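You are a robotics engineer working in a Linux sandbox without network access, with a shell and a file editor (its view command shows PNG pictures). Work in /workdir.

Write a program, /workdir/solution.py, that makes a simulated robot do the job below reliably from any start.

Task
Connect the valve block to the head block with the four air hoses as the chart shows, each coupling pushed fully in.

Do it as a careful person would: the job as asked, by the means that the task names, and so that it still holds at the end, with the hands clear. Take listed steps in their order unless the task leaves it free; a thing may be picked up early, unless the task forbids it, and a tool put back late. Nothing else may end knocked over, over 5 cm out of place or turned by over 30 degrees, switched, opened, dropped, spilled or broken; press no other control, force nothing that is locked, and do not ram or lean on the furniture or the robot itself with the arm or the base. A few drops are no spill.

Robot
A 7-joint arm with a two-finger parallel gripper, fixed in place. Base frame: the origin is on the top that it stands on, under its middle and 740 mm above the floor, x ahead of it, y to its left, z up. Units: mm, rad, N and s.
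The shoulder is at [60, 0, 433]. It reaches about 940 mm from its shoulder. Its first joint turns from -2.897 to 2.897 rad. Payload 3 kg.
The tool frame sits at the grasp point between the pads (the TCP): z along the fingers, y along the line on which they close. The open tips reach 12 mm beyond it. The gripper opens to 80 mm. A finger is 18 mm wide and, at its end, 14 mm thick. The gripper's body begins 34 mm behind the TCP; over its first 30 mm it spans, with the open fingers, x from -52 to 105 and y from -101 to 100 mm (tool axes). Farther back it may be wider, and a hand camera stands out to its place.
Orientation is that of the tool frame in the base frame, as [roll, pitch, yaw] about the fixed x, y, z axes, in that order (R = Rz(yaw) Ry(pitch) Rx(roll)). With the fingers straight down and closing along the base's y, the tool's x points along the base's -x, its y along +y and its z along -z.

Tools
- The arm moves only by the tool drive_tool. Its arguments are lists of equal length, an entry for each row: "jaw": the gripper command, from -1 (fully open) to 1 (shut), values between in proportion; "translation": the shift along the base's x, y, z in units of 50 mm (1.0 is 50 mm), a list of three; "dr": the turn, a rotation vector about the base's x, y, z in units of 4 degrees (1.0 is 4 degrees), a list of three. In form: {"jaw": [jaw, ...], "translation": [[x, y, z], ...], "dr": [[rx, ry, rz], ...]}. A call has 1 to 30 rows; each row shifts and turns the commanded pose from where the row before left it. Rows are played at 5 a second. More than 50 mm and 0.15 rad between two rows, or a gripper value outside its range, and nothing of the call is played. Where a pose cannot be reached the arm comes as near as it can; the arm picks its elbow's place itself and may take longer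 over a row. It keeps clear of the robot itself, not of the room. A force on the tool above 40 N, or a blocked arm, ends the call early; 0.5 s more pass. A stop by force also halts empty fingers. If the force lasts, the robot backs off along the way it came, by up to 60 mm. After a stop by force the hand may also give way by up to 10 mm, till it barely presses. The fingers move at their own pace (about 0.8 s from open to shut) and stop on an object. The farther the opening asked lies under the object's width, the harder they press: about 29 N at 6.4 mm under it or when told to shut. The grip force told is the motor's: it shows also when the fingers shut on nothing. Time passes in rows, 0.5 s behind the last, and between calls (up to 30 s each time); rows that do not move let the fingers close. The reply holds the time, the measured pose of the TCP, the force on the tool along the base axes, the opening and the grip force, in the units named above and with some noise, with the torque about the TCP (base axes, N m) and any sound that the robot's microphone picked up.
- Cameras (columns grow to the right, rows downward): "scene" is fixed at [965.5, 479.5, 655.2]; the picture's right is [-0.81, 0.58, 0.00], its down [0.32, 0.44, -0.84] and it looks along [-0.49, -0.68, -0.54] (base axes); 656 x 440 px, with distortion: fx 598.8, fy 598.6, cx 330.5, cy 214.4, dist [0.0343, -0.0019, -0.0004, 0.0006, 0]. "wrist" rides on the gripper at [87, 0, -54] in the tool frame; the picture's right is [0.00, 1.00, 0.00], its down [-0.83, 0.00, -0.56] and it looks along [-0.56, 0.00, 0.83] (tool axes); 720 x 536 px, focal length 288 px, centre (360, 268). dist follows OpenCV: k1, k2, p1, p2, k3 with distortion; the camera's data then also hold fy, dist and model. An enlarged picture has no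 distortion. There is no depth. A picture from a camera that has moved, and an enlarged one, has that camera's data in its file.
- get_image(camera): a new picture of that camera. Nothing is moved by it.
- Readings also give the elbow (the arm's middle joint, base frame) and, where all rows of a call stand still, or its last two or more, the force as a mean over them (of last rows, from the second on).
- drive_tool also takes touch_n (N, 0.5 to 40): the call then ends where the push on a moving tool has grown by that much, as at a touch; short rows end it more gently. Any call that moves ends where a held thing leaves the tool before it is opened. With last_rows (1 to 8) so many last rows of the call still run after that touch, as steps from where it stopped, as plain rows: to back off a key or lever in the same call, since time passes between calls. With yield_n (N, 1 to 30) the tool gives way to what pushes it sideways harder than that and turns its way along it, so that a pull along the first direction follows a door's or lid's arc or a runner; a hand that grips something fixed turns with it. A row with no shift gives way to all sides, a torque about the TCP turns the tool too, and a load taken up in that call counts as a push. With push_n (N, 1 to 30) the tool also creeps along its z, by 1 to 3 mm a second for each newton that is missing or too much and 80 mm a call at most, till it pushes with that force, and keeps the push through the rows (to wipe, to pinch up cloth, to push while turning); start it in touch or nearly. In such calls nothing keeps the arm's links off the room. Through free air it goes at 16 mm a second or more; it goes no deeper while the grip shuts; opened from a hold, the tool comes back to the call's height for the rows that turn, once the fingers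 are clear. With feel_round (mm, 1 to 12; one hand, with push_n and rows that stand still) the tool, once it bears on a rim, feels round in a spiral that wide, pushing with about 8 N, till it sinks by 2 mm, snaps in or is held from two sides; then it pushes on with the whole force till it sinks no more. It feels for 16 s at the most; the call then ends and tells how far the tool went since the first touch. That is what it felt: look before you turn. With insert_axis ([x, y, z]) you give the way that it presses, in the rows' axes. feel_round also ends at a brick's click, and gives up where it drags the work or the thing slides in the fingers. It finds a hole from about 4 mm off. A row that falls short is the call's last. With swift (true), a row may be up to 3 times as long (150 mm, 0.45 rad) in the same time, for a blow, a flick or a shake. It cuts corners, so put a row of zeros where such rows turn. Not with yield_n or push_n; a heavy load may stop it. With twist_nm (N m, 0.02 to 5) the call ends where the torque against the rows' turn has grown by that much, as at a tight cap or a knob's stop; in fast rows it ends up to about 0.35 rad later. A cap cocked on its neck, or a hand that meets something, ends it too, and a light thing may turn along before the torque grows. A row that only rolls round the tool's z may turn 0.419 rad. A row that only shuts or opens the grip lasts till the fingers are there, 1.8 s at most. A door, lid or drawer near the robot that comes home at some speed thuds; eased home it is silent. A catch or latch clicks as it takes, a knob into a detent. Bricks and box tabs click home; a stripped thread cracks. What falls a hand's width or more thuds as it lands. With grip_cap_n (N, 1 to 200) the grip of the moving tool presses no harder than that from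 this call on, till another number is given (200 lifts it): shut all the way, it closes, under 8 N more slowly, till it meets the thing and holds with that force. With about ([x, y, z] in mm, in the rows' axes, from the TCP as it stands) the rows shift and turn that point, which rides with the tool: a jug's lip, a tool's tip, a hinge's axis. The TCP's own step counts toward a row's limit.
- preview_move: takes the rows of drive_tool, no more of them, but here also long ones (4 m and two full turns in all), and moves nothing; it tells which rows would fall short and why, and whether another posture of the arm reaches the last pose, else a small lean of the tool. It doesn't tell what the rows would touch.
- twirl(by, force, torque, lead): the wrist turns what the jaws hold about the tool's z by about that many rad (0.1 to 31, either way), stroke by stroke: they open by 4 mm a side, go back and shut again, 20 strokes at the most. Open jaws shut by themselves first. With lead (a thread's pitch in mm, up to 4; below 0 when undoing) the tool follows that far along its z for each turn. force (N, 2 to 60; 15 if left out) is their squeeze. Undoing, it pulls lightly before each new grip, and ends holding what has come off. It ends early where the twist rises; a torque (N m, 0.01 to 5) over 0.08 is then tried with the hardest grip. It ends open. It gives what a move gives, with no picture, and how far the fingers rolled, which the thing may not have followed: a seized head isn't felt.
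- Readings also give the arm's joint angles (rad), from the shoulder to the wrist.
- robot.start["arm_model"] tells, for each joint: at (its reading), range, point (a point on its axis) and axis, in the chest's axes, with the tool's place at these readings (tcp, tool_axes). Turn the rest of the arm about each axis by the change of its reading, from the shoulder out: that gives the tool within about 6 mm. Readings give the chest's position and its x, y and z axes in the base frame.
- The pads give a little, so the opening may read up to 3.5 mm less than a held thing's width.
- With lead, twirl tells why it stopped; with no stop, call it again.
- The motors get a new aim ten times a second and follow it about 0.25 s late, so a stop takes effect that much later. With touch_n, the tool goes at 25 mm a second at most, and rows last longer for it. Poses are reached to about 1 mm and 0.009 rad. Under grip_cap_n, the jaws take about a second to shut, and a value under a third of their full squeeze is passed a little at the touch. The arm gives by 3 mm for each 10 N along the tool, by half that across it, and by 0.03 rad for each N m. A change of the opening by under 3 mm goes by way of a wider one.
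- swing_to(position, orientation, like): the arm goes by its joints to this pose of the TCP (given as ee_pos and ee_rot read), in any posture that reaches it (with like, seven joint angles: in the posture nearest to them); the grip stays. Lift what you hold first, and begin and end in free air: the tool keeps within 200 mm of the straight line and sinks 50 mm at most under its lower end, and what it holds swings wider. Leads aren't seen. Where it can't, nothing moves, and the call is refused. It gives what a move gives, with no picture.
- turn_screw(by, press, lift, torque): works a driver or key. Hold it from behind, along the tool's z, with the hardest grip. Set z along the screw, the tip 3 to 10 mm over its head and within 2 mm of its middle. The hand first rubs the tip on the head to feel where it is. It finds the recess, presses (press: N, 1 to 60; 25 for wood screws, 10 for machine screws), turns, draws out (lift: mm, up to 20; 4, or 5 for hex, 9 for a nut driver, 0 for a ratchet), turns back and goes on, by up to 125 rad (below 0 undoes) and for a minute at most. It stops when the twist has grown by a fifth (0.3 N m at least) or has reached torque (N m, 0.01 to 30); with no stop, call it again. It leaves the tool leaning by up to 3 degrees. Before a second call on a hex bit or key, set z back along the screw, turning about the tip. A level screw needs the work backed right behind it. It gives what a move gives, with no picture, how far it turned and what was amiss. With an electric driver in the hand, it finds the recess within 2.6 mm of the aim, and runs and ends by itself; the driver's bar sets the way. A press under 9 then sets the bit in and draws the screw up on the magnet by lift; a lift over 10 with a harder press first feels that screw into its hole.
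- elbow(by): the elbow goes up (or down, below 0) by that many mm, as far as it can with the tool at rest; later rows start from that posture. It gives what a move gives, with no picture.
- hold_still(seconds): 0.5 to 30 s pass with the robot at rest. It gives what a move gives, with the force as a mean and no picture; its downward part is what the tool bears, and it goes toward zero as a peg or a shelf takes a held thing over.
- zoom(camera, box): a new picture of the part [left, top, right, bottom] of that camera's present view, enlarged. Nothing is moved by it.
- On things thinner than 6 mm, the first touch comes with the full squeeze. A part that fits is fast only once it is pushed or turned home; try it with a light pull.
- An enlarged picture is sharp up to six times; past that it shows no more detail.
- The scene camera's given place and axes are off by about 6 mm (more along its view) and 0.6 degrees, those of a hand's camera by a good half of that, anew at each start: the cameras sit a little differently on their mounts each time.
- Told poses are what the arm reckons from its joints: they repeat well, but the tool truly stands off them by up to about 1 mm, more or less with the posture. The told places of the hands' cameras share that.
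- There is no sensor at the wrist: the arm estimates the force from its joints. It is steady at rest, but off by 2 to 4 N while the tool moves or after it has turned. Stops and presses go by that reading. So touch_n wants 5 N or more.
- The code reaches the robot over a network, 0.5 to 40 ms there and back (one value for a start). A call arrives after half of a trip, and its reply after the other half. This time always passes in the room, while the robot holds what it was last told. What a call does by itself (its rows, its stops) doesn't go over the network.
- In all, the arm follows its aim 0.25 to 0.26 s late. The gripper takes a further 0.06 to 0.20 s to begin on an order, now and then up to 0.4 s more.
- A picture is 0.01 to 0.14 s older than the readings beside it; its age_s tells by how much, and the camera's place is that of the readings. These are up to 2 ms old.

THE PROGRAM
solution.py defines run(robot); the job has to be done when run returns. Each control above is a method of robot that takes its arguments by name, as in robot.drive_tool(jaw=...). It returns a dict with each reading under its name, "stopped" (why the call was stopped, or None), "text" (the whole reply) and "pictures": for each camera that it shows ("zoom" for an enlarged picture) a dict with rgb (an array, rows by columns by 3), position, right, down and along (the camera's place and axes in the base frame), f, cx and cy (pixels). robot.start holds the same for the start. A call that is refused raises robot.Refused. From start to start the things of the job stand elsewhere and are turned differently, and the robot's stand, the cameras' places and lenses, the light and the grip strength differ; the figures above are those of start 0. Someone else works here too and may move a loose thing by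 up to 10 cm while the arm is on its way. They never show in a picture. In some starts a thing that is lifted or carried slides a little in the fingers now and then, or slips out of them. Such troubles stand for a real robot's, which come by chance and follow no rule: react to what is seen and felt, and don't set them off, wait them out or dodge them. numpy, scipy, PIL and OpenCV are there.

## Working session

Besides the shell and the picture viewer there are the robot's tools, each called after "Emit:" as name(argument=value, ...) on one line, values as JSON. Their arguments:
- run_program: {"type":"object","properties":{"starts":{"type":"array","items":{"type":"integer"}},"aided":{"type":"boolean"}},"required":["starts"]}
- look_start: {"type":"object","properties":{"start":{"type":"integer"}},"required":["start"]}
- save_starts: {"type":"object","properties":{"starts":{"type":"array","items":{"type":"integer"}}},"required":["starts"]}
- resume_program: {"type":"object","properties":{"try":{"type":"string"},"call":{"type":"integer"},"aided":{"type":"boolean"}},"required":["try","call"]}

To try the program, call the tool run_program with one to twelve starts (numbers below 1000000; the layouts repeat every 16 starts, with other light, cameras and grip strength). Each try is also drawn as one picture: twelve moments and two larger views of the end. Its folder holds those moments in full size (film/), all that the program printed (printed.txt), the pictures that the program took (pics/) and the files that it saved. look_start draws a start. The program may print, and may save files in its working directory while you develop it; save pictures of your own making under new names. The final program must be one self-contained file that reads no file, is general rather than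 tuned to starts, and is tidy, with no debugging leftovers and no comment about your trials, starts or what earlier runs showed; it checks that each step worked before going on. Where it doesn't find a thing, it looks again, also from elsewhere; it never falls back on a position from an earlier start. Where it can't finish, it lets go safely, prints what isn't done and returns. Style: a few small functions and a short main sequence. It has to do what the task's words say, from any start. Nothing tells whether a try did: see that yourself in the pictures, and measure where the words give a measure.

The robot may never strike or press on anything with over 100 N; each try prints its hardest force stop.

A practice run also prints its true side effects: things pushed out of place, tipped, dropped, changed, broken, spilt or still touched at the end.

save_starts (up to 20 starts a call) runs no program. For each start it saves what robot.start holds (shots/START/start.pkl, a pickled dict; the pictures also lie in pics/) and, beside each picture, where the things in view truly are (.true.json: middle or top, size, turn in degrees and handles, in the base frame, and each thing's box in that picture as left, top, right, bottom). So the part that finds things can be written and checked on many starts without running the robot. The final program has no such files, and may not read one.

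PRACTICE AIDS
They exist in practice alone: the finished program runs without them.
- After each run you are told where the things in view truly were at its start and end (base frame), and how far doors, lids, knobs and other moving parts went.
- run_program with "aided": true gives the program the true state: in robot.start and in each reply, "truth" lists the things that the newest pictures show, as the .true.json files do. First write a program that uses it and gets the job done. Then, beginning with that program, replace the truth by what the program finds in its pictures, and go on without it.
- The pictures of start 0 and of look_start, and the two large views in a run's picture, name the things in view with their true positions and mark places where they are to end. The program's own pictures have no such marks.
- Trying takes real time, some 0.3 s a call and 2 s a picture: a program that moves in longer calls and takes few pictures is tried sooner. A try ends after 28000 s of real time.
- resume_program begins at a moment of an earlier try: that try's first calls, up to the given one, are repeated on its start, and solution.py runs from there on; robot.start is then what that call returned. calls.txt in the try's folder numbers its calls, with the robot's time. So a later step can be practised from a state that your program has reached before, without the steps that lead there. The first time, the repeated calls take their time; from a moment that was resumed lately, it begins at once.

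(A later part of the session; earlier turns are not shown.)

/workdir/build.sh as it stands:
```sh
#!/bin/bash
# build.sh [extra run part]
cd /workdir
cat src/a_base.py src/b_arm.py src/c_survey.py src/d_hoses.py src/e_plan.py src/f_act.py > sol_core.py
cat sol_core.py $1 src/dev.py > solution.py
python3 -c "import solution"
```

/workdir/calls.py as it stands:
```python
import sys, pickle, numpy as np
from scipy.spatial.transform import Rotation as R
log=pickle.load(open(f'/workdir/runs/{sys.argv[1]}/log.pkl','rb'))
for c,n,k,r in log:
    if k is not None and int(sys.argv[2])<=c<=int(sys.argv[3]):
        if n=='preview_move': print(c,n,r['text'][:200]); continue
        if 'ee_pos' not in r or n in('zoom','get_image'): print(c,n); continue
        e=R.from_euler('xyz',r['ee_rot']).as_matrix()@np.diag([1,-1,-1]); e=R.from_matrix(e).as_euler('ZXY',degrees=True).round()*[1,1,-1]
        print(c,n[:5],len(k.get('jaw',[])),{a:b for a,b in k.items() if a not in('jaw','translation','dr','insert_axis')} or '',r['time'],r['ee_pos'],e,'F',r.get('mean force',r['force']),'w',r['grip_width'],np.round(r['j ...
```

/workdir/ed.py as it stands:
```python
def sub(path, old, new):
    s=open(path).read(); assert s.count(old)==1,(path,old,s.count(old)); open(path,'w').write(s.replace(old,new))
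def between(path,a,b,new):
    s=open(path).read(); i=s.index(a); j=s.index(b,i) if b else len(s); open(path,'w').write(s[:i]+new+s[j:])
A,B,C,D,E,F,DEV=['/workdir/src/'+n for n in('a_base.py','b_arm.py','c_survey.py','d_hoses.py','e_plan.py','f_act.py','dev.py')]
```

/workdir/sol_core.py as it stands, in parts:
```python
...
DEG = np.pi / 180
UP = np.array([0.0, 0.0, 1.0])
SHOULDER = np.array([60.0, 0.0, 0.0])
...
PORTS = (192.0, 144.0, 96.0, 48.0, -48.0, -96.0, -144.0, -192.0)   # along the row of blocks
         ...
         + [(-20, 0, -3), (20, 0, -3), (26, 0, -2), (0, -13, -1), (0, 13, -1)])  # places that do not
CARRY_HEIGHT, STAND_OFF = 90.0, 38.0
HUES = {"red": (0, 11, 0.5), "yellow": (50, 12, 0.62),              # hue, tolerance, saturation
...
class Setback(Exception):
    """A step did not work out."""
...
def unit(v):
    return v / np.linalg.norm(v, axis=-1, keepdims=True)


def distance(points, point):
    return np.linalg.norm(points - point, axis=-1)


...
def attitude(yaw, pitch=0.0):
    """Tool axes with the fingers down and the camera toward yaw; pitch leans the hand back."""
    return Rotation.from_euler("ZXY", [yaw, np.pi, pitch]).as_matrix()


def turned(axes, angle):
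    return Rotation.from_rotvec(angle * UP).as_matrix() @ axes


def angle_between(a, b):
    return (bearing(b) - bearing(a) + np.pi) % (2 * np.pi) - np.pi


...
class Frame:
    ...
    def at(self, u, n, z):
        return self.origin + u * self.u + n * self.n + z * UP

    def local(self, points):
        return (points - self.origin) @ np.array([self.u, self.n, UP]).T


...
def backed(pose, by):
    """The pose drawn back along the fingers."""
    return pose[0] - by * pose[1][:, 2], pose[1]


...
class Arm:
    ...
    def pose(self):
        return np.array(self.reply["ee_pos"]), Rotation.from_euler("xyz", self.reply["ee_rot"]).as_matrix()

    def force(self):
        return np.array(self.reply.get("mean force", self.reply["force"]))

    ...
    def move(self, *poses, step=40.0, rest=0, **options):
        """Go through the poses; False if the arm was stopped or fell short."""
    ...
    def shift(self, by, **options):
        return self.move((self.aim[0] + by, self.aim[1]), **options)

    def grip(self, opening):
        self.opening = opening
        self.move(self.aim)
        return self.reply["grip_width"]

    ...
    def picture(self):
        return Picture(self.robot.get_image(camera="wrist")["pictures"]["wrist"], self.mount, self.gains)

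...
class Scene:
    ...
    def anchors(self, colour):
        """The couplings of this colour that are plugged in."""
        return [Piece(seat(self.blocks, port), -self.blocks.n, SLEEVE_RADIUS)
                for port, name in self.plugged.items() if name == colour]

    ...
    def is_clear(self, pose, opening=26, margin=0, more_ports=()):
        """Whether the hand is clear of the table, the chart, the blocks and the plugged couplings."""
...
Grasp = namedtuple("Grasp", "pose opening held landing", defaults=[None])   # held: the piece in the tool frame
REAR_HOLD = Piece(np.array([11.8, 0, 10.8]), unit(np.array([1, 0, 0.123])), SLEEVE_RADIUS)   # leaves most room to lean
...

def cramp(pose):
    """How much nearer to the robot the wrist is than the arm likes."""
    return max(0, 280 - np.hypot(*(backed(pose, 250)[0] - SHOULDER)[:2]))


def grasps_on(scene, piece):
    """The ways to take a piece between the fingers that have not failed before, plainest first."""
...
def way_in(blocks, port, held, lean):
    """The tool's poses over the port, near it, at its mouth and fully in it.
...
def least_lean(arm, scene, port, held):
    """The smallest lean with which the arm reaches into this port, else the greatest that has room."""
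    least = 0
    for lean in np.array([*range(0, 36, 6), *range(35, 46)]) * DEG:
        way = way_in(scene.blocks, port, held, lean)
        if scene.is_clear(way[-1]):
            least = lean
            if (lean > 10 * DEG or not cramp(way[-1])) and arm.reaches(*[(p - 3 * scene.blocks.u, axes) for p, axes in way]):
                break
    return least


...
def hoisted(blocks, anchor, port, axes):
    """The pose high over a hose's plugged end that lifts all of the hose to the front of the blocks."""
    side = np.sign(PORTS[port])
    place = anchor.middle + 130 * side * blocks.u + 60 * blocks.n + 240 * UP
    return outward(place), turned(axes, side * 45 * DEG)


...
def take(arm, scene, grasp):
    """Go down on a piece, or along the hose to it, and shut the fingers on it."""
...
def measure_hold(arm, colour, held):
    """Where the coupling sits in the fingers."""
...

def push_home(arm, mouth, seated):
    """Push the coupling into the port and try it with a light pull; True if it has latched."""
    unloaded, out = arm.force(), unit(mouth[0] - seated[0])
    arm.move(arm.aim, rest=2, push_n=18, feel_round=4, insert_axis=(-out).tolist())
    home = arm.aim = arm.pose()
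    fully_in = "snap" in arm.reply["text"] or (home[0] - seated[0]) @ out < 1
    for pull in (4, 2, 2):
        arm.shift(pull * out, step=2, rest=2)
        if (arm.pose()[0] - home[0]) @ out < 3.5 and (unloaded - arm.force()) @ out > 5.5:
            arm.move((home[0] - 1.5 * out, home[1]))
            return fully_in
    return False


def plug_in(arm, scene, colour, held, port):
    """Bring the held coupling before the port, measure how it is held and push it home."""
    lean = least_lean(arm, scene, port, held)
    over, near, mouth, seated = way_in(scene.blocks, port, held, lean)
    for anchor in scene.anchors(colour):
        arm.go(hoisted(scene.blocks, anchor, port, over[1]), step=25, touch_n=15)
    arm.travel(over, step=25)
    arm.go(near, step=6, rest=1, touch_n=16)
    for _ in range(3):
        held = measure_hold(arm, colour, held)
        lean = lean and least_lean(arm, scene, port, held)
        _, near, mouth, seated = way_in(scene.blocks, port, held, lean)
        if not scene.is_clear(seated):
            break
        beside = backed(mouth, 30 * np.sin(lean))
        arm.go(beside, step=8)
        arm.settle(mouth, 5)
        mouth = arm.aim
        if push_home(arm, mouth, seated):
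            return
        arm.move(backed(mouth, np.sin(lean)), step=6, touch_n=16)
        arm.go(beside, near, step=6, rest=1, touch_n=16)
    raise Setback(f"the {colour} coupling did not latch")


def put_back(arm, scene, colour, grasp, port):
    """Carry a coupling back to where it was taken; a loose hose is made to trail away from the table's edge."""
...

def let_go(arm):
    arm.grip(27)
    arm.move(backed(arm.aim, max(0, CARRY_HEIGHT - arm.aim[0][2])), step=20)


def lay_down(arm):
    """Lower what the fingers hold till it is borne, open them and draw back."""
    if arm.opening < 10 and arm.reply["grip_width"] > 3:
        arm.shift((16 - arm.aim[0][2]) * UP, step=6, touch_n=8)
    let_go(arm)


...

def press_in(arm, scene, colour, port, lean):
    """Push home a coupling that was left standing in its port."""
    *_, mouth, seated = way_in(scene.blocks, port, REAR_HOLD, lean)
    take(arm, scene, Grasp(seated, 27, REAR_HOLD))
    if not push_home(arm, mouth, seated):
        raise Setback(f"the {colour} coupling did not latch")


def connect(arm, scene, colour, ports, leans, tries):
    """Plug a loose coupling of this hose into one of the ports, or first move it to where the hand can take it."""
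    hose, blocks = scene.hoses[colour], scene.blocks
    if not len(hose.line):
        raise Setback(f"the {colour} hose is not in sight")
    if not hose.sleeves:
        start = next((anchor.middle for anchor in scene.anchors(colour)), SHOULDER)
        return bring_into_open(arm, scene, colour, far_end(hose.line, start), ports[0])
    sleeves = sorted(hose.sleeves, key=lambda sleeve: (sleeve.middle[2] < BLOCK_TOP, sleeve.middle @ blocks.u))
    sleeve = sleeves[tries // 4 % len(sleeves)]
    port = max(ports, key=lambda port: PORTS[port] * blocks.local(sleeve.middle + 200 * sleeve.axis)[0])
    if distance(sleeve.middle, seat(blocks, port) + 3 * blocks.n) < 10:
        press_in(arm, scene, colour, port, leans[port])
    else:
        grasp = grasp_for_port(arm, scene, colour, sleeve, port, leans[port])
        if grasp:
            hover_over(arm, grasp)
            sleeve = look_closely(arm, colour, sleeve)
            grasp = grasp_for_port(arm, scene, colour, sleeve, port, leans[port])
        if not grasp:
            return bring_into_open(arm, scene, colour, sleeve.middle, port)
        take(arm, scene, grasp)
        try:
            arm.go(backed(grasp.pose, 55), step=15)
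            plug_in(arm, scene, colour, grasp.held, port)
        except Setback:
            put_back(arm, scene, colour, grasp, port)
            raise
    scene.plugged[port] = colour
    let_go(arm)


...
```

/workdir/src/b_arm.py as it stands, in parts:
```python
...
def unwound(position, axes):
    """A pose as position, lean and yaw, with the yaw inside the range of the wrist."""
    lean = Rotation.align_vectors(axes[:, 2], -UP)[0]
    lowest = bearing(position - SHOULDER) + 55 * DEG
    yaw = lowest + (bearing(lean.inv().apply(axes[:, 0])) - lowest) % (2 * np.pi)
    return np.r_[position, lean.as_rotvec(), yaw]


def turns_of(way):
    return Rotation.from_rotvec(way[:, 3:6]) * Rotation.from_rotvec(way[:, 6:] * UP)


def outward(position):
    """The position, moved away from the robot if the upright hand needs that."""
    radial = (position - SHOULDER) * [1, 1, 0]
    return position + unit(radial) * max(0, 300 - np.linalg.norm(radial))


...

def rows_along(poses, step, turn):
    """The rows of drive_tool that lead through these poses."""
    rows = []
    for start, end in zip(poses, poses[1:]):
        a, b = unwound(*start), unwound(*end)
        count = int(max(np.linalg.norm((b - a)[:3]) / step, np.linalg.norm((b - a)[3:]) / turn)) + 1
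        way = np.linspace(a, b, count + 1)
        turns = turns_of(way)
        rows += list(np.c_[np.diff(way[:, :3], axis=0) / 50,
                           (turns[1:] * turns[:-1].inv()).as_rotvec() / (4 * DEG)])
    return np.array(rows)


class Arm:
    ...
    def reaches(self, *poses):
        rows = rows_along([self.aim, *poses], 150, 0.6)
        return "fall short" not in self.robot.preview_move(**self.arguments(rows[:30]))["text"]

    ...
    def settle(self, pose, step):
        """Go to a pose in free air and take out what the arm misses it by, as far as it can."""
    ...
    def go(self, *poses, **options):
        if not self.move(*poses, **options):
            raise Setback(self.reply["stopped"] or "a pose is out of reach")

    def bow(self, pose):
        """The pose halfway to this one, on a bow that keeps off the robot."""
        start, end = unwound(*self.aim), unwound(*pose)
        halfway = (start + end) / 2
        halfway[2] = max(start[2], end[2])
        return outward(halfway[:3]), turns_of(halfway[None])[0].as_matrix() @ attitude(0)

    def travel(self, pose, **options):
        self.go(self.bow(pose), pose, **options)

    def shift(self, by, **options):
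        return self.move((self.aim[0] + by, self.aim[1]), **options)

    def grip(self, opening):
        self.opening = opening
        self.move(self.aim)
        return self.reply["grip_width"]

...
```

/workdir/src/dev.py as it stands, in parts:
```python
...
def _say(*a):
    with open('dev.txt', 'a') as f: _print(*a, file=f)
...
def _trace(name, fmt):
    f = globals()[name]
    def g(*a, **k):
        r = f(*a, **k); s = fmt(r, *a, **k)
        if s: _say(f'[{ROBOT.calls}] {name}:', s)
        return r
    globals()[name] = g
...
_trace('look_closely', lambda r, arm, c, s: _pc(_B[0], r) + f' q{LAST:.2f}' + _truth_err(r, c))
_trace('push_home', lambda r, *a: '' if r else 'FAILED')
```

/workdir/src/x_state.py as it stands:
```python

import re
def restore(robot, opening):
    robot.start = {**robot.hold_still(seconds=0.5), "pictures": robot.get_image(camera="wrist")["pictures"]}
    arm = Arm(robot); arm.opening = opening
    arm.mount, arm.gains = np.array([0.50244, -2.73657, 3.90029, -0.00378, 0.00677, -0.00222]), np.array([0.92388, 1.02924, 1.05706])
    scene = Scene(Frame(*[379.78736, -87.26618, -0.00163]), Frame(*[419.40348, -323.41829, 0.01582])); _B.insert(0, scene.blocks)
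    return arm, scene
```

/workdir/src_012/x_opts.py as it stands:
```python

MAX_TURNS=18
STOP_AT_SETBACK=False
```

```bash
cd /workdir && cat runs/026*/dev.txt
```

```text
[3] measure_hold: [15.5 10.8] 7.2 q0.98 truth [16.3  0.8 11.2] tilt 87
0 0 0 9.2:3,4,-1 7.0:3,3,-0 5.5:3,7,0 5.1:2,9,-0 3.0:2,10,0
[13] measure_hold: [17.3 11.2] 6.8 q1.00 truth [17.6 -0.2 11.5] tilt 91
0 1.5 0 9.2:-3,5,1 6.7:-2,4,2 5.5:-3,6,2 4.7:-3,9,2 2.7:-4,10,1
[23] measure_hold: [17.6 10.9] 5.7 q0.91 truth [17.8  0.3 11.6] tilt 91
   [34 drive_tool] heard: snap
0 0 -1.5 9.3:-2,3,1 6.9:-3,4,-1 5.6:-2,8,-1 5.1:-2,9,-1 3.9:-3,13,-0 3.6:-3,14,-0 1.1:-1,11,-1
   [35 drive_tool] heard: pop
[36] measure_hold: [17.6 10.6] 2.6 q0.86 truth [18.7  0.3 11.3] tilt 93
7 0 0 9.6:-0,6,2 7.6:0,8,0 6.3:0,9,1 6.3:0,12,2 5.5:1,17,2 4.9:-0,19,2 4.1:1,22,1
[48] measure_hold: [17.5 10.6] 3.3 q0.98 truth [17.7 -0.3 10.9] tilt 83
   [59 drive_tool] heard: snap
7 0 -1 9.4:1,6,1 6.9:-0,6,1 6.6:0,11,2 5.2:-1,13,3 4.7:-0,15,3 3.5:-1,18,3 0.8:-1,14,2
   [60 drive_tool] heard: pop
[61] measure_hold: [17.4 10.5] 0.9 q1.02 truth [17.7 -0.2 10. ] tilt 86
7 1.5 0 9.9:-1,6,-3 8.0:-1,7,-2 6.7:-1,10,-2 6.6:-1,15,2 6.4:-2,19,2 5.5:-2,22,2
[72] measure_hold: [17.1 10.5] 3.2 q1.05 truth [17.8  0.7 10.6] tilt 82
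12 0 0 10.0:1,7,4 8.7:3,13,5 6.8:2,10,4 6.5:3,16,3 6.4:3,21,4 6.3:3,25,4
[84] measure_hold: [17. 11.] 3.7 q1.02 truth [17.4 -0.3 11.1] tilt 79
4 0 0 9.5:-0,4,1 7.1:-2,4,0 6.9:-2,10,2 5.8:-2,12,2 4.9:-2,15,2 4.4:-2,18,2 1.8:-2,16,1
[97] measure_hold: [17.2 10.8] 3.6 q0.96 truth [17.8 -0.2 11.1] tilt 86
```

```bash
cd /workdir && tail -4 runs/025_start13/calls.txt | cut -c1-150; cat > src/x_probe.py <<'E'
def tr(arm, blocks):
    arm.picture()
    t = min((t for t in ROBOT.truth if t['name'] == 'yellow coupling'), key=lambda t: distance(arm.aim[0], t['centre']))
    _say('truth', blocks.local(np.array(t['centre'])).round(1), t['yaw'], t['tilt'], 'tcp', blocks.local(arm.pose()[0]).round(1), arm.force(), arm.reply['grip_width'])
def run(robot):
    arm, scene = restore(robot, 0); blocks = scene.blocks
    tr(arm, blocks)
    arm.shift(3*blocks.n, step=2, rest=2); tr(arm, blocks)
    arm.aim = arm.pose()
    arm.grip(24); tr(arm, blocks)
    arm.move(backed(arm.aim, 8), step=4, rest=3); tr(arm, blocks)
    arm.shift(30*blocks.n+20*blocks.u+10*UP, step=10, rest=3); tr(arm, blocks)
    robot.hold_still(seconds=10); tr(arm, blocks)
    robot.zoom(camera='scene', box=[380,130,620,290])
E
./build.sh "src/x_state.py src/x_probe.py"
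```

```text
84 82.2 s drive_tool
85 83.7 s drive_tool
86 85.3 s drive_tool
87 85.3 s zoom
```

Emit:
resume_program(try="025_start13", call=86, aided=true)

```text
start 13: the program ran to its end; ended at 103 s after 14 calls; force stops 0; side effects: none; picture: runs/027_start13/film.png
truly, at the start (base frame, mm): red hose middle [490.0, -168.0, 4.0]; red coupling middle [758.0, -160.0, 8.0], turned 94.0 degrees; red coupling middle [223.0, -146.0, 8.0], turned 80.0 degrees; blue hose middle [355.0, -258.0, 4.0]; blue coupling middle [589.0, -265.0, 8.0], turned 88.0 degrees; blue coupling middle [121.0, -249.0, 8.0], turned 88.0 degrees; yellow hose middle [495.0, -18.0, 4.0]; yellow coupling middle [743.0, -30.0, 8.0], turned 87.0 degrees; yellow coupling middle [246.0, -6.0, 8.0], turned 87.0 degrees; green hose middle [304.0, -197.0, 4.0]; green coupling middle [517.0, -218.0, 8.0], turned 84.0 degrees; green coupling middle [91.0, -173.0, 8.0], turned 85.0 degrees; hose chart middle [423.0, -418.0, 133.0], turned -179.0 degrees
truly, at the end (base frame, mm): red hose middle [490.0, -168.0, 4.0]; red coupling middle [758.0, -160.0, 8.0], turned 94.0 degrees; red coupling middle [223.0, -146.0, 8.0], turned 80.0 degrees; blue hose middle [355.0, -258.0, 4.0]; blue coupling middle [589.0, -265.0, 8.0], turned 88.0 degrees; yellow hose middle [361.0, 65.0, 9.0]; yellow coupling middle [600.0, 48.0, 8.0], turned 78.0 degrees; yellow coupling middle [189.0, -47.0, 26.0], turned 177.0 degrees; green hose middle [304.0, -197.0, 4.0]; green coupling middle [517.0, -218.0, 8.0], turned 84.0 degrees
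```

```bash
cd /workdir && cat runs/027*/dev.txt; ls runs/027*/pics/*.png | tail -3; python3 -c "
import cv2,glob,numpy as np
f=sorted(glob.glob('runs/027*/pics/*.png'))[-2:]
cv2.imwrite('v/m.png',np.hstack([cv2.resize(cv2.imread(x),(640,450)) for x in f]))"
```

```text
truth [-188.9   39.    27. ] 176.0 86 tcp [-180.7   55.5   35.5] [ 0.12 24.29  2.75] 14.4
truth [-188.9   39.    27. ] 176.0 86 tcp [-180.8   55.5   35.6] [ 0.13 18.3  -0.1 ] 14.4
truth [-190.9   40.    26. ] 177.0 90 tcp [-180.8   55.5   35.4] [-0.2   0.84 -0.09] 24.5
truth [-190.9   40.    26. ] 177.0 90 tcp [-177.1   51.5   41.2] [ 0.01 -0.02  1.12] 24.5
truth [-190.9   40.    26. ] 177.0 90 tcp [-157.    81.9   51.6] [ 0.44 -1.2   0.53] 24.5
truth [-190.9   40.    26. ] 177.0 90 tcp [-157.    81.9   51.6] [ 0.44 -1.2   0.53] 24.5
runs/027_start13/pics/114_wrist.png
runs/027_start13/pics/117_wrist.png
runs/027_start13/pics/118_zoom.png
```

View /workdir/v/m.png

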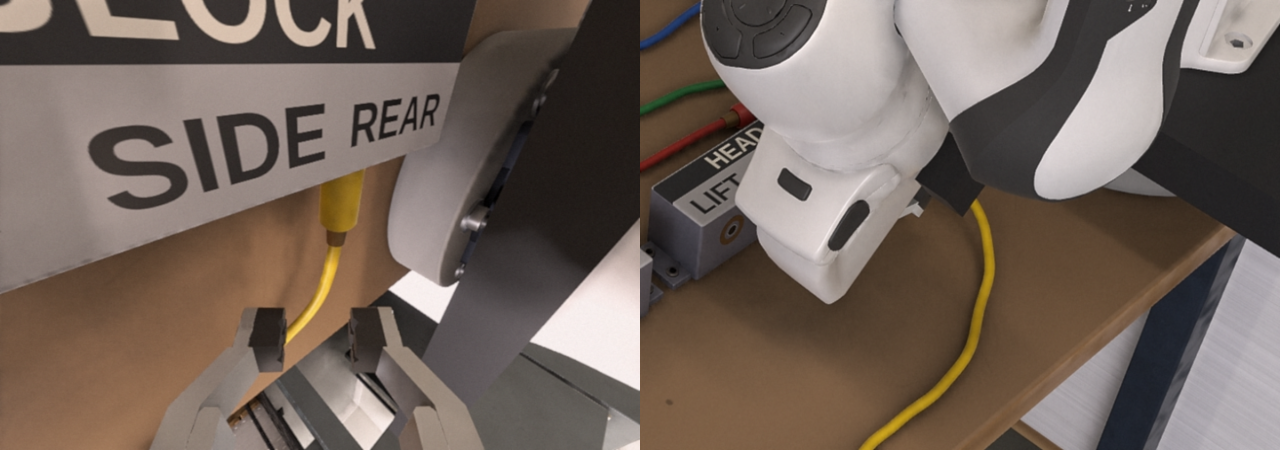

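```bash
cd /workdir && python3 calls.py 020_start13 84 94; ls runs/020_start13/film; python3 -c "
import cv2,glob,numpy as np
f=sorted(glob.glob('runs/020*/film/*.png'))[4:10]
im=[cv2.resize(cv2.imread(x),(520,349)) for x in f]
cv2.imwrite('v/m.png',np.vstack([np.hstack(im[:3]),np.hstack(im[3:])]))"; sed -n 84,95p runs/020_start13/calls.txt
```

```text
84 preview_move would fall short: row 3 (row 3: the arm would meet the robot's body; short by 21.0 mm and 0.0 rad; no clear posture reaches the last pose from here; it does with the tool turned by [-0.14, 0.192, 0.12
85 drive 4  70.0 [210.7, -20.7, 51.2] [-90. -41.  -0.] F [-2.1, -1.5, 0.5] w 14.4 
86 drive 5  71.2 [203.8, -20.4, 42.7] [-90. -41.  -0.] F [-1.4, -2.0, 1.4] w 14.4 
87 drive 2 {'touch_n': 10} 73.6 [234.2, -20.9, 78.3] [-90. -41.  -0.] F [1.4, 0.7, -0.7] w 14.4 
88 drive 16  77.3 [266.3, -5.8, 77.4] [165.  -0.   7.] F [2.7, 3.0, -2.1] w 14.4 
89 drive 11 {'touch_n': 8} 80.6 [267.1, -5.4, 17.0] [165.  -0.   7.] F [-0.3, -1.5, -0.6] w 14.4 
90 drive 1  81.5 [267.1, -5.4, 17.0] [165.  -0.   7.] F [-0.32, -1.56, -1.03] w 27.6 
91 drive 4  82.9 [275.3, -8.4, 89.0] [165.  -0.   7.] F [0.8, -1.1, -1.8] w 27.6 
92 drive 6  85.0 [359.0, -11.2, 169.4] [165.   0.   7.] F [-1.3, -1.0, -1.4] w 27.4 
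93 swing 0 {'position': [531.5427189165722, 29.373350827774885, 330.0], 'like': [0.062211641541841195, 0.3, 0.0, 2.1, 0.0, 1.0, -1.5069556997118885], 'orientation': [-3.141592653589793, -0.43633231299858233, -1.5724253123360634]} 88.4 [531.4, 29.0, 330.1] [-90.  -0.  25.] F [-0.5, -1.1, 3.5] w 27.4 
94 drive 2  89.3 [531.4, 29.0, 330.1] [-90.  -0.  25.] F [-0.6, -1.5, 4.0] w 27.4 
00_0s.png
01_11s.png
02_20s.png
03_37s.png
04_42s.png
05_56s.png
06_62s.png
07_74s.png
08_81s.png
09_94s.png
10_99s.png
11_110s.png
84 68.7 s preview_move
85 70.0 s drive_tool
86 71.2 s drive_tool
87 73.6 s drive_tool
88 77.3 s drive_tool
89 80.6 s drive_tool
90 81.5 s drive_tool
91 82.9 s drive_tool
92 85.0 s drive_tool
93 88.4 s swing_to
94 89.3 s drive_tool
95 89.4 s get_image
```

View /workdir/v/m.png

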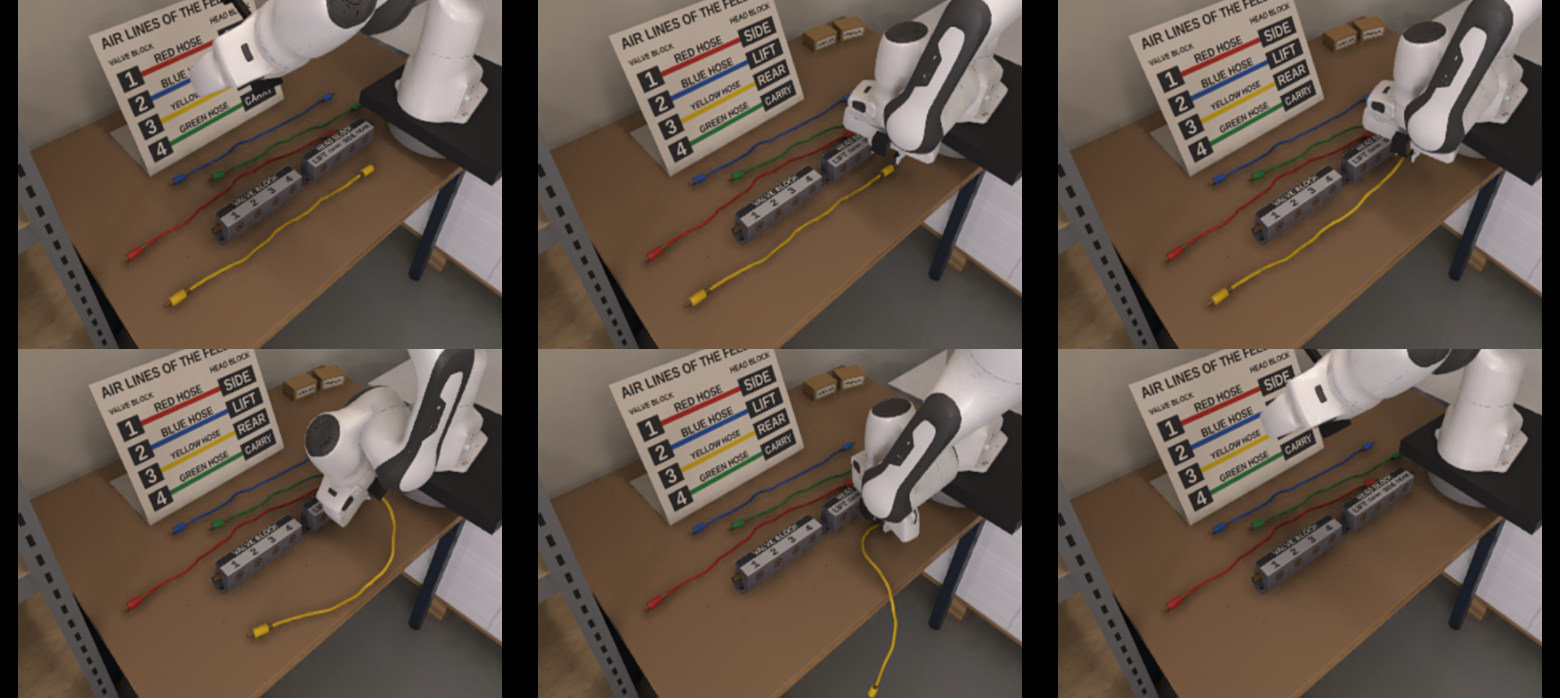

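```bash
cd /workdir && cat ed.py | head -30 && python3 - <<'E'
from ed import *
between(B,'    def bow(self, pose):','    def shift(self', '''    def travel(self, pose, **options):
        """Go to a pose by way of the greater height, on a bow round the robot if that is needed."""
        start, end = unwound(*self.aim), unwound(*pose)
        middle = (start + end) / 2
        halfway = np.r_[middle[:2], max(start[2], end[2])], turns_of(middle[None])[0].as_matrix() @ attitude(0)
        if cramp(halfway) or not self.reaches(halfway, pose):
            halfway = outward(halfway[0]), halfway[1]
        self.go(halfway, pose, **options)

''')
sub(E,'''def cramp(pose):
    """How much nearer to the robot the wrist is than the arm likes."""
    return max(0, 280 - np.hypot(*(backed(pose, 250)[0] - SHOULDER)[:2]))


''','')
sub(B,'''def rows_along(''','''def shifted(pose, by):
    return pose[0] + by, pose[1]


def cramp(pose):
    """How much nearer to the robot the wrist is than the arm likes."""
    return max(0, 280 - np.hypot(*(backed(pose, 250)[0] - SHOULDER)[:2]))


def rows_along(''')
sub(B,"self.move((self.aim[0] + by, self.aim[1]), **options)","self.move(shifted(self.aim, by), **options)")
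sub(E,"arm.reaches(*[(p - 3 * scene.blocks.u, axes) for p, axes in way])","arm.reaches(*[shifted(pose, -3 * scene.blocks.u) for pose in way])")
between(F,'def push_home(','def let_go(', '''def push_home(arm, mouth, seated):
    """Push the coupling into the port and try it with a light pull; how far it still stands out."""
    unloaded, out = arm.force(), unit(mouth[0] - seated[0])
    off_line = np.cross(out, np.cross(arm.aim[0] - seated[0], out))
    arm.move(shifted(seated, 0.4 * off_line - 4 * out), step=1.5, rest=2, touch_n=27)
    home = arm.aim = arm.pose()
    if "snap" not in arm.reply["text"] and (home[0] - seated[0]) @ out > 1:
        return (home[0] - seated[0]) @ out
    for pull in (4, 2, 2):
        arm.shift(pull * out, step=2, rest=2)
        if (unloaded - arm.force()) @ out > 5.5:
            break
    given = (arm.pose()[0] - home[0]) @ out
    if given > 3.5:
        return given
    arm.move(shifted(home, -1.5 * out))
    return 0


def plug_in(arm, scene, colour, held, port):
    """Bring the held coupling before the port, measure how it is held and push it in; how far it stands out."""
    lean = least_lean(arm, scene, port, held)
    over, near, mouth, seated = way_in(scene.blocks, port, held, lean)
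    for anchor in scene.anchors(colour):
        arm.go(hoisted(scene.blocks, anchor, port, over[1]), step=25, touch_n=15)
    arm.travel(over, step=25)
    arm.go(near, step=6, rest=1, touch_n=16)
    for _ in range(3):
        held = measure_hold(arm, colour, held)
        lean = lean and least_lean(arm, scene, port, held)
        _, near, mouth, seated = way_in(scene.blocks, port, held, lean)
        if not scene.is_clear(shifted(seated, CATCH * scene.blocks.n)):
            break
        beside = shifted(mouth, 20 * np.sin(lean) * scene.blocks.u)
        arm.go(beside, step=8)
        arm.settle(mouth, 5)
        standing_out = push_home(arm, mouth, seated)
        if standing_out < CATCH + 2:
            return standing_out
        arm.go(beside, near, step=6, rest=1, touch_n=16)
    raise Setback(f"the {colour} coupling did not enter its port")


def put_back(arm, scene, colour, grasp, port):
    """Carry a coupling back to where it was taken; a loose hose is made to trail away from the table's edge."""
    if arm.reply["grip_width"] > 3 and arm.move(backed(arm.aim, max(0, CARRY_HEIGHT - arm.aim[0][2])), touch_n=10):
        position, axes = backed(grasp.pose, 60)
        if not scene.anchors(colour):
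            axes = turned(axes, angle_between(axes @ grasp.held.axis, position - scene.blocks.at(-PORTS[port], 0, 0)))
        arm.travel((position, axes), step=25)


''')
between(F,'def press_in(','def connect(', '''def press_in(arm, scene, port, lean):
    """Take a new grip on a coupling that stands in its port and push it on; how far it still stands out."""
    *_, mouth, seated = way_in(scene.blocks, port, REAR_HOLD, lean)
    standing = shifted(seated, CATCH * unit(mouth[0] - seated[0]))
    landing = Grasp(shifted(standing, 5 * np.sin(lean) * scene.blocks.u), 27, REAR_HOLD)
    take(arm, scene, landing._replace(pose=standing, landing=landing))
    arm.aim = arm.pose()
    return push_home(arm, mouth, seated)


''')
sub(F,"        press_in(arm, scene, colour, port, leans[port])","        standing_out = press_in(arm, scene, port, leans[port])")
sub(F,"            plug_in(arm, scene, colour, grasp.held, port)","            standing_out = plug_in(arm, scene, colour, grasp.held, port)")
sub(F,'''    scene.plugged[port] = colour
    let_go(arm)
''','''    let_go(arm)
    if standing_out:
        raise Setback(f"the {colour} coupling has not latched yet")
    scene.plugged[port] = colour
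''')
sub(A,"CARRY_HEIGHT, STAND_OFF = 90.0, 38.0","CATCH = 6.0                                                         # the last stretch of the stem's way in takes force\nCARRY_HEIGHT, STAND_OFF = 90.0, 38.0")
sub(DEV,"_trace('push_home', lambda r, *a: '' if r else 'FAILED')","_trace('push_home', lambda r, *a: f'FAILED {r:.1f}' if r else '')")
E
cat > src/x_probe.py <<'E'
def tr(arm, blocks):
    robot=ROBOT; robot.get_image(camera='scene')
    _say('truth', [(blocks.local(np.array(t['centre'])).round(), t['yaw']) for t in ROBOT.truth if t['name'] == 'yellow coupling'])
def run(robot):
    arm, scene = restore(robot, 0); blocks = scene.blocks
    tr(arm, blocks)
    arm.travel((np.array([266.3, -5.8, 77.4]), attitude(165*DEG, 7*DEG)), step=25)
    tr(arm, blocks)
    lay_down(arm)
    robot.hold_still(seconds=3); tr(arm, blocks)
E
./build.sh "src/x_state.py src/x_probe.py"; sed -n '/def travel/,/def grip/p' src/b_arm.py
```

```text
def sub(path, old, new):
    s=open(path).read(); assert s.count(old)==1,(path,old,s.count(old)); open(path,'w').write(s.replace(old,new))
def between(path,a,b,new):
    s=open(path).read(); i=s.index(a); j=s.index(b,i) if b else len(s); open(path,'w').write(s[:i]+new+s[j:])
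A,B,C,D,E,F,DEV=['/workdir/src/'+n for n in('a_base.py','b_arm.py','c_survey.py','d_hoses.py','e_plan.py','f_act.py','dev.py')]
    def travel(self, pose, **options):
        """Go to a pose by way of the greater height, on a bow round the robot if that is needed."""
        start, end = unwound(*self.aim), unwound(*pose)
        middle = (start + end) / 2
        halfway = np.r_[middle[:2], max(start[2], end[2])], turns_of(middle[None])[0].as_matrix() @ attitude(0)
        if cramp(halfway) or not self.reaches(halfway, pose):
            halfway = outward(halfway[0]), halfway[1]
        self.go(halfway, pose, **options)

    def shift(self, by, **options):
        return self.move(shifted(self.aim, by), **options)

    def grip(self, opening):
```

Emit:
resume_program(try="020_start13", call=87, aided=true)

```text
start 13: the program ran to its end; ended at 88 s after 11 calls; force stops 0; side effects: none; picture: runs/028_start13/film.png
truly, at the start (base frame, mm): red hose middle [490.0, -168.0, 4.0]; red coupling middle [758.0, -160.0, 8.0], turned 94.0 degrees; red coupling middle [223.0, -146.0, 8.0], turned 80.0 degrees; blue hose middle [355.0, -258.0, 4.0]; blue coupling middle [589.0, -265.0, 8.0], turned 88.0 degrees; blue coupling middle [121.0, -249.0, 8.0], turned 88.0 degrees; yellow hose middle [495.0, -18.0, 4.0]; yellow coupling middle [743.0, -30.0, 8.0], turned 87.0 degrees; yellow coupling middle [246.0, -6.0, 8.0], turned 87.0 degrees; green hose middle [304.0, -197.0, 4.0]; green coupling middle [517.0, -218.0, 8.0], turned 84.0 degrees; green coupling middle [91.0, -173.0, 8.0], turned 85.0 degrees; hose chart middle [423.0, -418.0, 133.0], turned -179.0 degrees
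truly, at the end (base frame, mm): red hose middle [490.0, -168.0, 4.0]; red coupling middle [758.0, -160.0, 8.0], turned 94.0 degrees; red coupling middle [223.0, -146.0, 8.0], turned 80.0 degrees; blue hose middle [355.0, -258.0, 4.0]; blue coupling middle [589.0, -265.0, 8.0], turned 88.0 degrees; blue coupling middle [121.0, -249.0, 8.0], turned 88.0 degrees; yellow hose middle [486.0, 26.0, 4.0]; yellow coupling middle [711.0, 125.0, 7.0], turned 119.0 degrees; yellow coupling middle [246.0, -3.0, 8.0], turned 82.0 degrees; green hose middle [304.0, -197.0, 4.0]; green coupling middle [517.0, -218.0, 8.0], turned 84.0 degrees; hose chart middle [423.0, -418.0, 133.0], turned -179.0 degrees
```

```bash
cd /workdir && cat runs/028*/dev.txt; python3 calls.py 028_start13 0 12
```

```text
truth [(array([232., 131.,   8.]), 74.0), (array([-154.,   50.,   70.]), 176.0)]
truth [(array([327., 209.,   8.]), 113.0), (array([-130.,   87.,   68.]), 72.0)]
   [7 drive_tool] stopped in row 11: touch
truth [(array([331., 213.,   7.]), 119.0), (array([-134.,   84.,    8.]), 82.0)]
1 hold_ 0 {'seconds': 0.5} 74.6 [234.3, -21.2, 78.2] [-90. -41.  -0.] F [1.64, 0.82, -0.55] w 14.4 
2 get_image
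3 get_image
4 preview_move every row is in reach
5 drive 16  78.4 [266.7, -4.8, 77.0] [165.  -0.   7.] F [3.3, 0.0, -4.3] w 14.4 
6 get_image
7 drive 11 {'touch_n': 8} 81.7 [266.6, -5.0, 17.4] [165.  -0.   7.] F [-2.0, 0.3, 1.6] w 14.4 
8 drive 1  82.6 [266.7, -5.0, 17.3] [165.  -0.   7.] F [-1.82, 0.32, 1.74] w 27.4 
9 drive 4  84.0 [275.4, -7.0, 88.9] [165.  -0.   7.] F [0.1, 1.3, 1.4] w 27.4 
10 hold_ 0 {'seconds': 3} 87.5 [275.3, -7.0, 88.6] [165.  -0.   7.] F [0.1, 1.36, 1.37] w 27.4 
11 get_image
```

```bash
cd /workdir && python3 - <<'E'
from ed import *
between(F,'def put_back(','def let_go(', '''def put_back(arm, scene, colour, grasp, port):
    """Carry a coupling back. A loose hose is lifted clear and laid out anew, or it would swing off the table."""
    if arm.reply["grip_width"] > 3 and arm.move(backed(arm.aim, max(0, CARRY_HEIGHT - arm.aim[0][2])), touch_n=10):
        position, axes = backed(grasp.pose, 60)
        if scene.anchors(colour):
            return arm.travel((position, axes), step=25)
        way = unit(position - scene.blocks.at(-PORTS[port], 0, position[2]))
        axes = turned(axes, angle_between(axes @ grasp.held.axis, way))
        arm.travel((position - 330 * way + 420 * UP, axes), step=25, rest=5)
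        arm.go((position, axes), step=20)


''')
E
cat > src/x_probe.py <<'E'
def tr(arm, blocks):
    robot=ROBOT; robot.get_image(camera='scene')
    _say('truth', [(blocks.local(np.array(t['centre'])).round(), t['yaw']) for t in ROBOT.truth if t['name'] == 'yellow coupling'])
def run(robot):
    arm, scene = restore(robot, 0); blocks = scene.blocks
    tr(arm, blocks)
    go = arm.go
    arm.go = lambda *a, **k: (go(*a, **k), tr(arm, blocks))
    put_back(arm, scene, 'yellow', Grasp((np.array([259.3, -5.8, 17.4]), attitude(165*DEG, 7*DEG)), 27, REAR_HOLD), 7)
    lay_down(arm)
    robot.hold_still(seconds=3); tr(arm, blocks)
E
./build.sh "src/x_state.py src/x_probe.py"
```

```text
(no output)
```

Emit:
resume_program(try="020_start13", call=87, aided=true)

```text
start 13: the program ran to its end; ended at 98 s after 15 calls; force stops 0; side effects: none; picture: runs/029_start13/film.png
truly, at the start (base frame, mm): red hose middle [490.0, -168.0, 4.0]; red coupling middle [758.0, -160.0, 8.0], turned 94.0 degrees; red coupling middle [223.0, -146.0, 8.0], turned 80.0 degrees; blue hose middle [355.0, -258.0, 4.0]; blue coupling middle [589.0, -265.0, 8.0], turned 88.0 degrees; blue coupling middle [121.0, -249.0, 8.0], turned 88.0 degrees; yellow hose middle [495.0, -18.0, 4.0]; yellow coupling middle [743.0, -30.0, 8.0], turned 87.0 degrees; yellow coupling middle [246.0, -6.0, 8.0], turned 87.0 degrees; green hose middle [304.0, -197.0, 4.0]; green coupling middle [517.0, -218.0, 8.0], turned 84.0 degrees; green coupling middle [91.0, -173.0, 8.0], turned 85.0 degrees; hose chart middle [423.0, -418.0, 133.0], turned -179.0 degrees
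truly, at the end (base frame, mm): red hose middle [490.0, -167.0, 4.0]; red coupling middle [758.0, -160.0, 8.0], turned 94.0 degrees; red coupling middle [223.0, -146.0, 8.0], turned 80.0 degrees; blue hose middle [355.0, -258.0, 4.0]; blue coupling middle [589.0, -265.0, 8.0], turned 88.0 degrees; blue coupling middle [121.0, -249.0, 8.0], turned 88.0 degrees; yellow hose middle [468.0, -99.0, 29.0]; yellow coupling middle [705.0, -152.0, 8.0], turned 89.0 degrees; yellow coupling middle [248.0, 0.0, 11.0], turned 67.0 degrees; green hose middle [304.0, -197.0, 4.0]; green coupling middle [517.0, -218.0, 8.0], turned 84.0 degrees; hose chart middle [423.0, -418.0, 133.0], turned -179.0 degrees
```

```bash
cd /workdir && cat runs/029*/dev.txt; python3 -c "
import cv2,glob,numpy as np
f=sorted(glob.glob('runs/029*/pics/*scene.png'))[-3:]
im=[cv2.resize(cv2.imread(x),(520,349)) for x in f]
cv2.imwrite('v/m.png',np.hstack(im[:3]))"
```

```text
truth [(array([232., 131.,   8.]), 74.0), (array([-154.,   50.,   70.]), 176.0)]
truth [(array([313., -41.,  53.]), 71.0), (array([188.,   3., 488.]), 72.0)]
truth [(array([311., -62.,   8.]), 108.0), (array([-131.,   85.,   67.]), 72.0)]
   [11 drive_tool] stopped in row 11: touch
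truth [(array([325., -64.,   8.]), 89.0), (array([-132.,   87.,   11.]), 67.0)]
```

View /workdir/v/m.png

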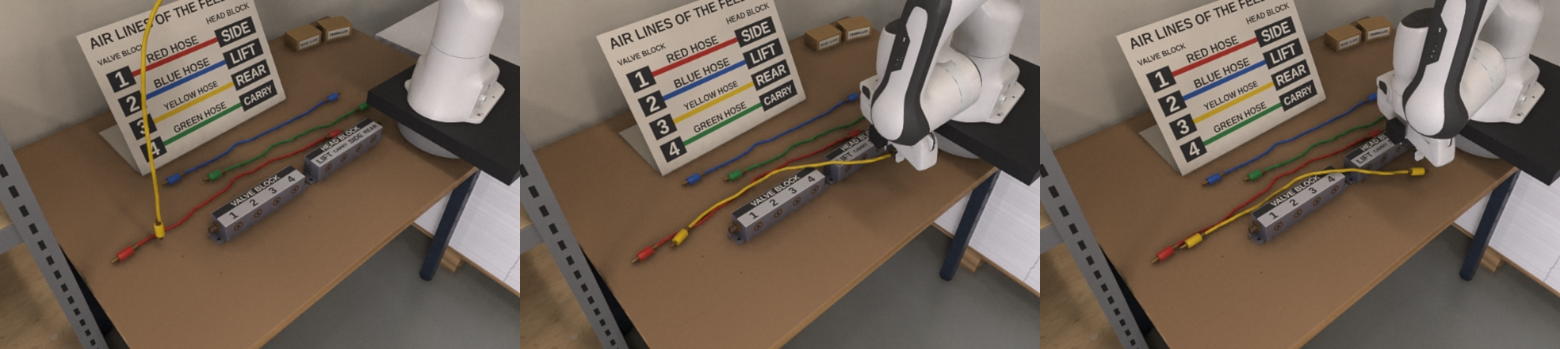

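```bash
cd /workdir && echo -e "\nMAX_TURNS=22" > src/x_opts.py && ./build.sh src/x_opts.py
```

```text
(no output)
```

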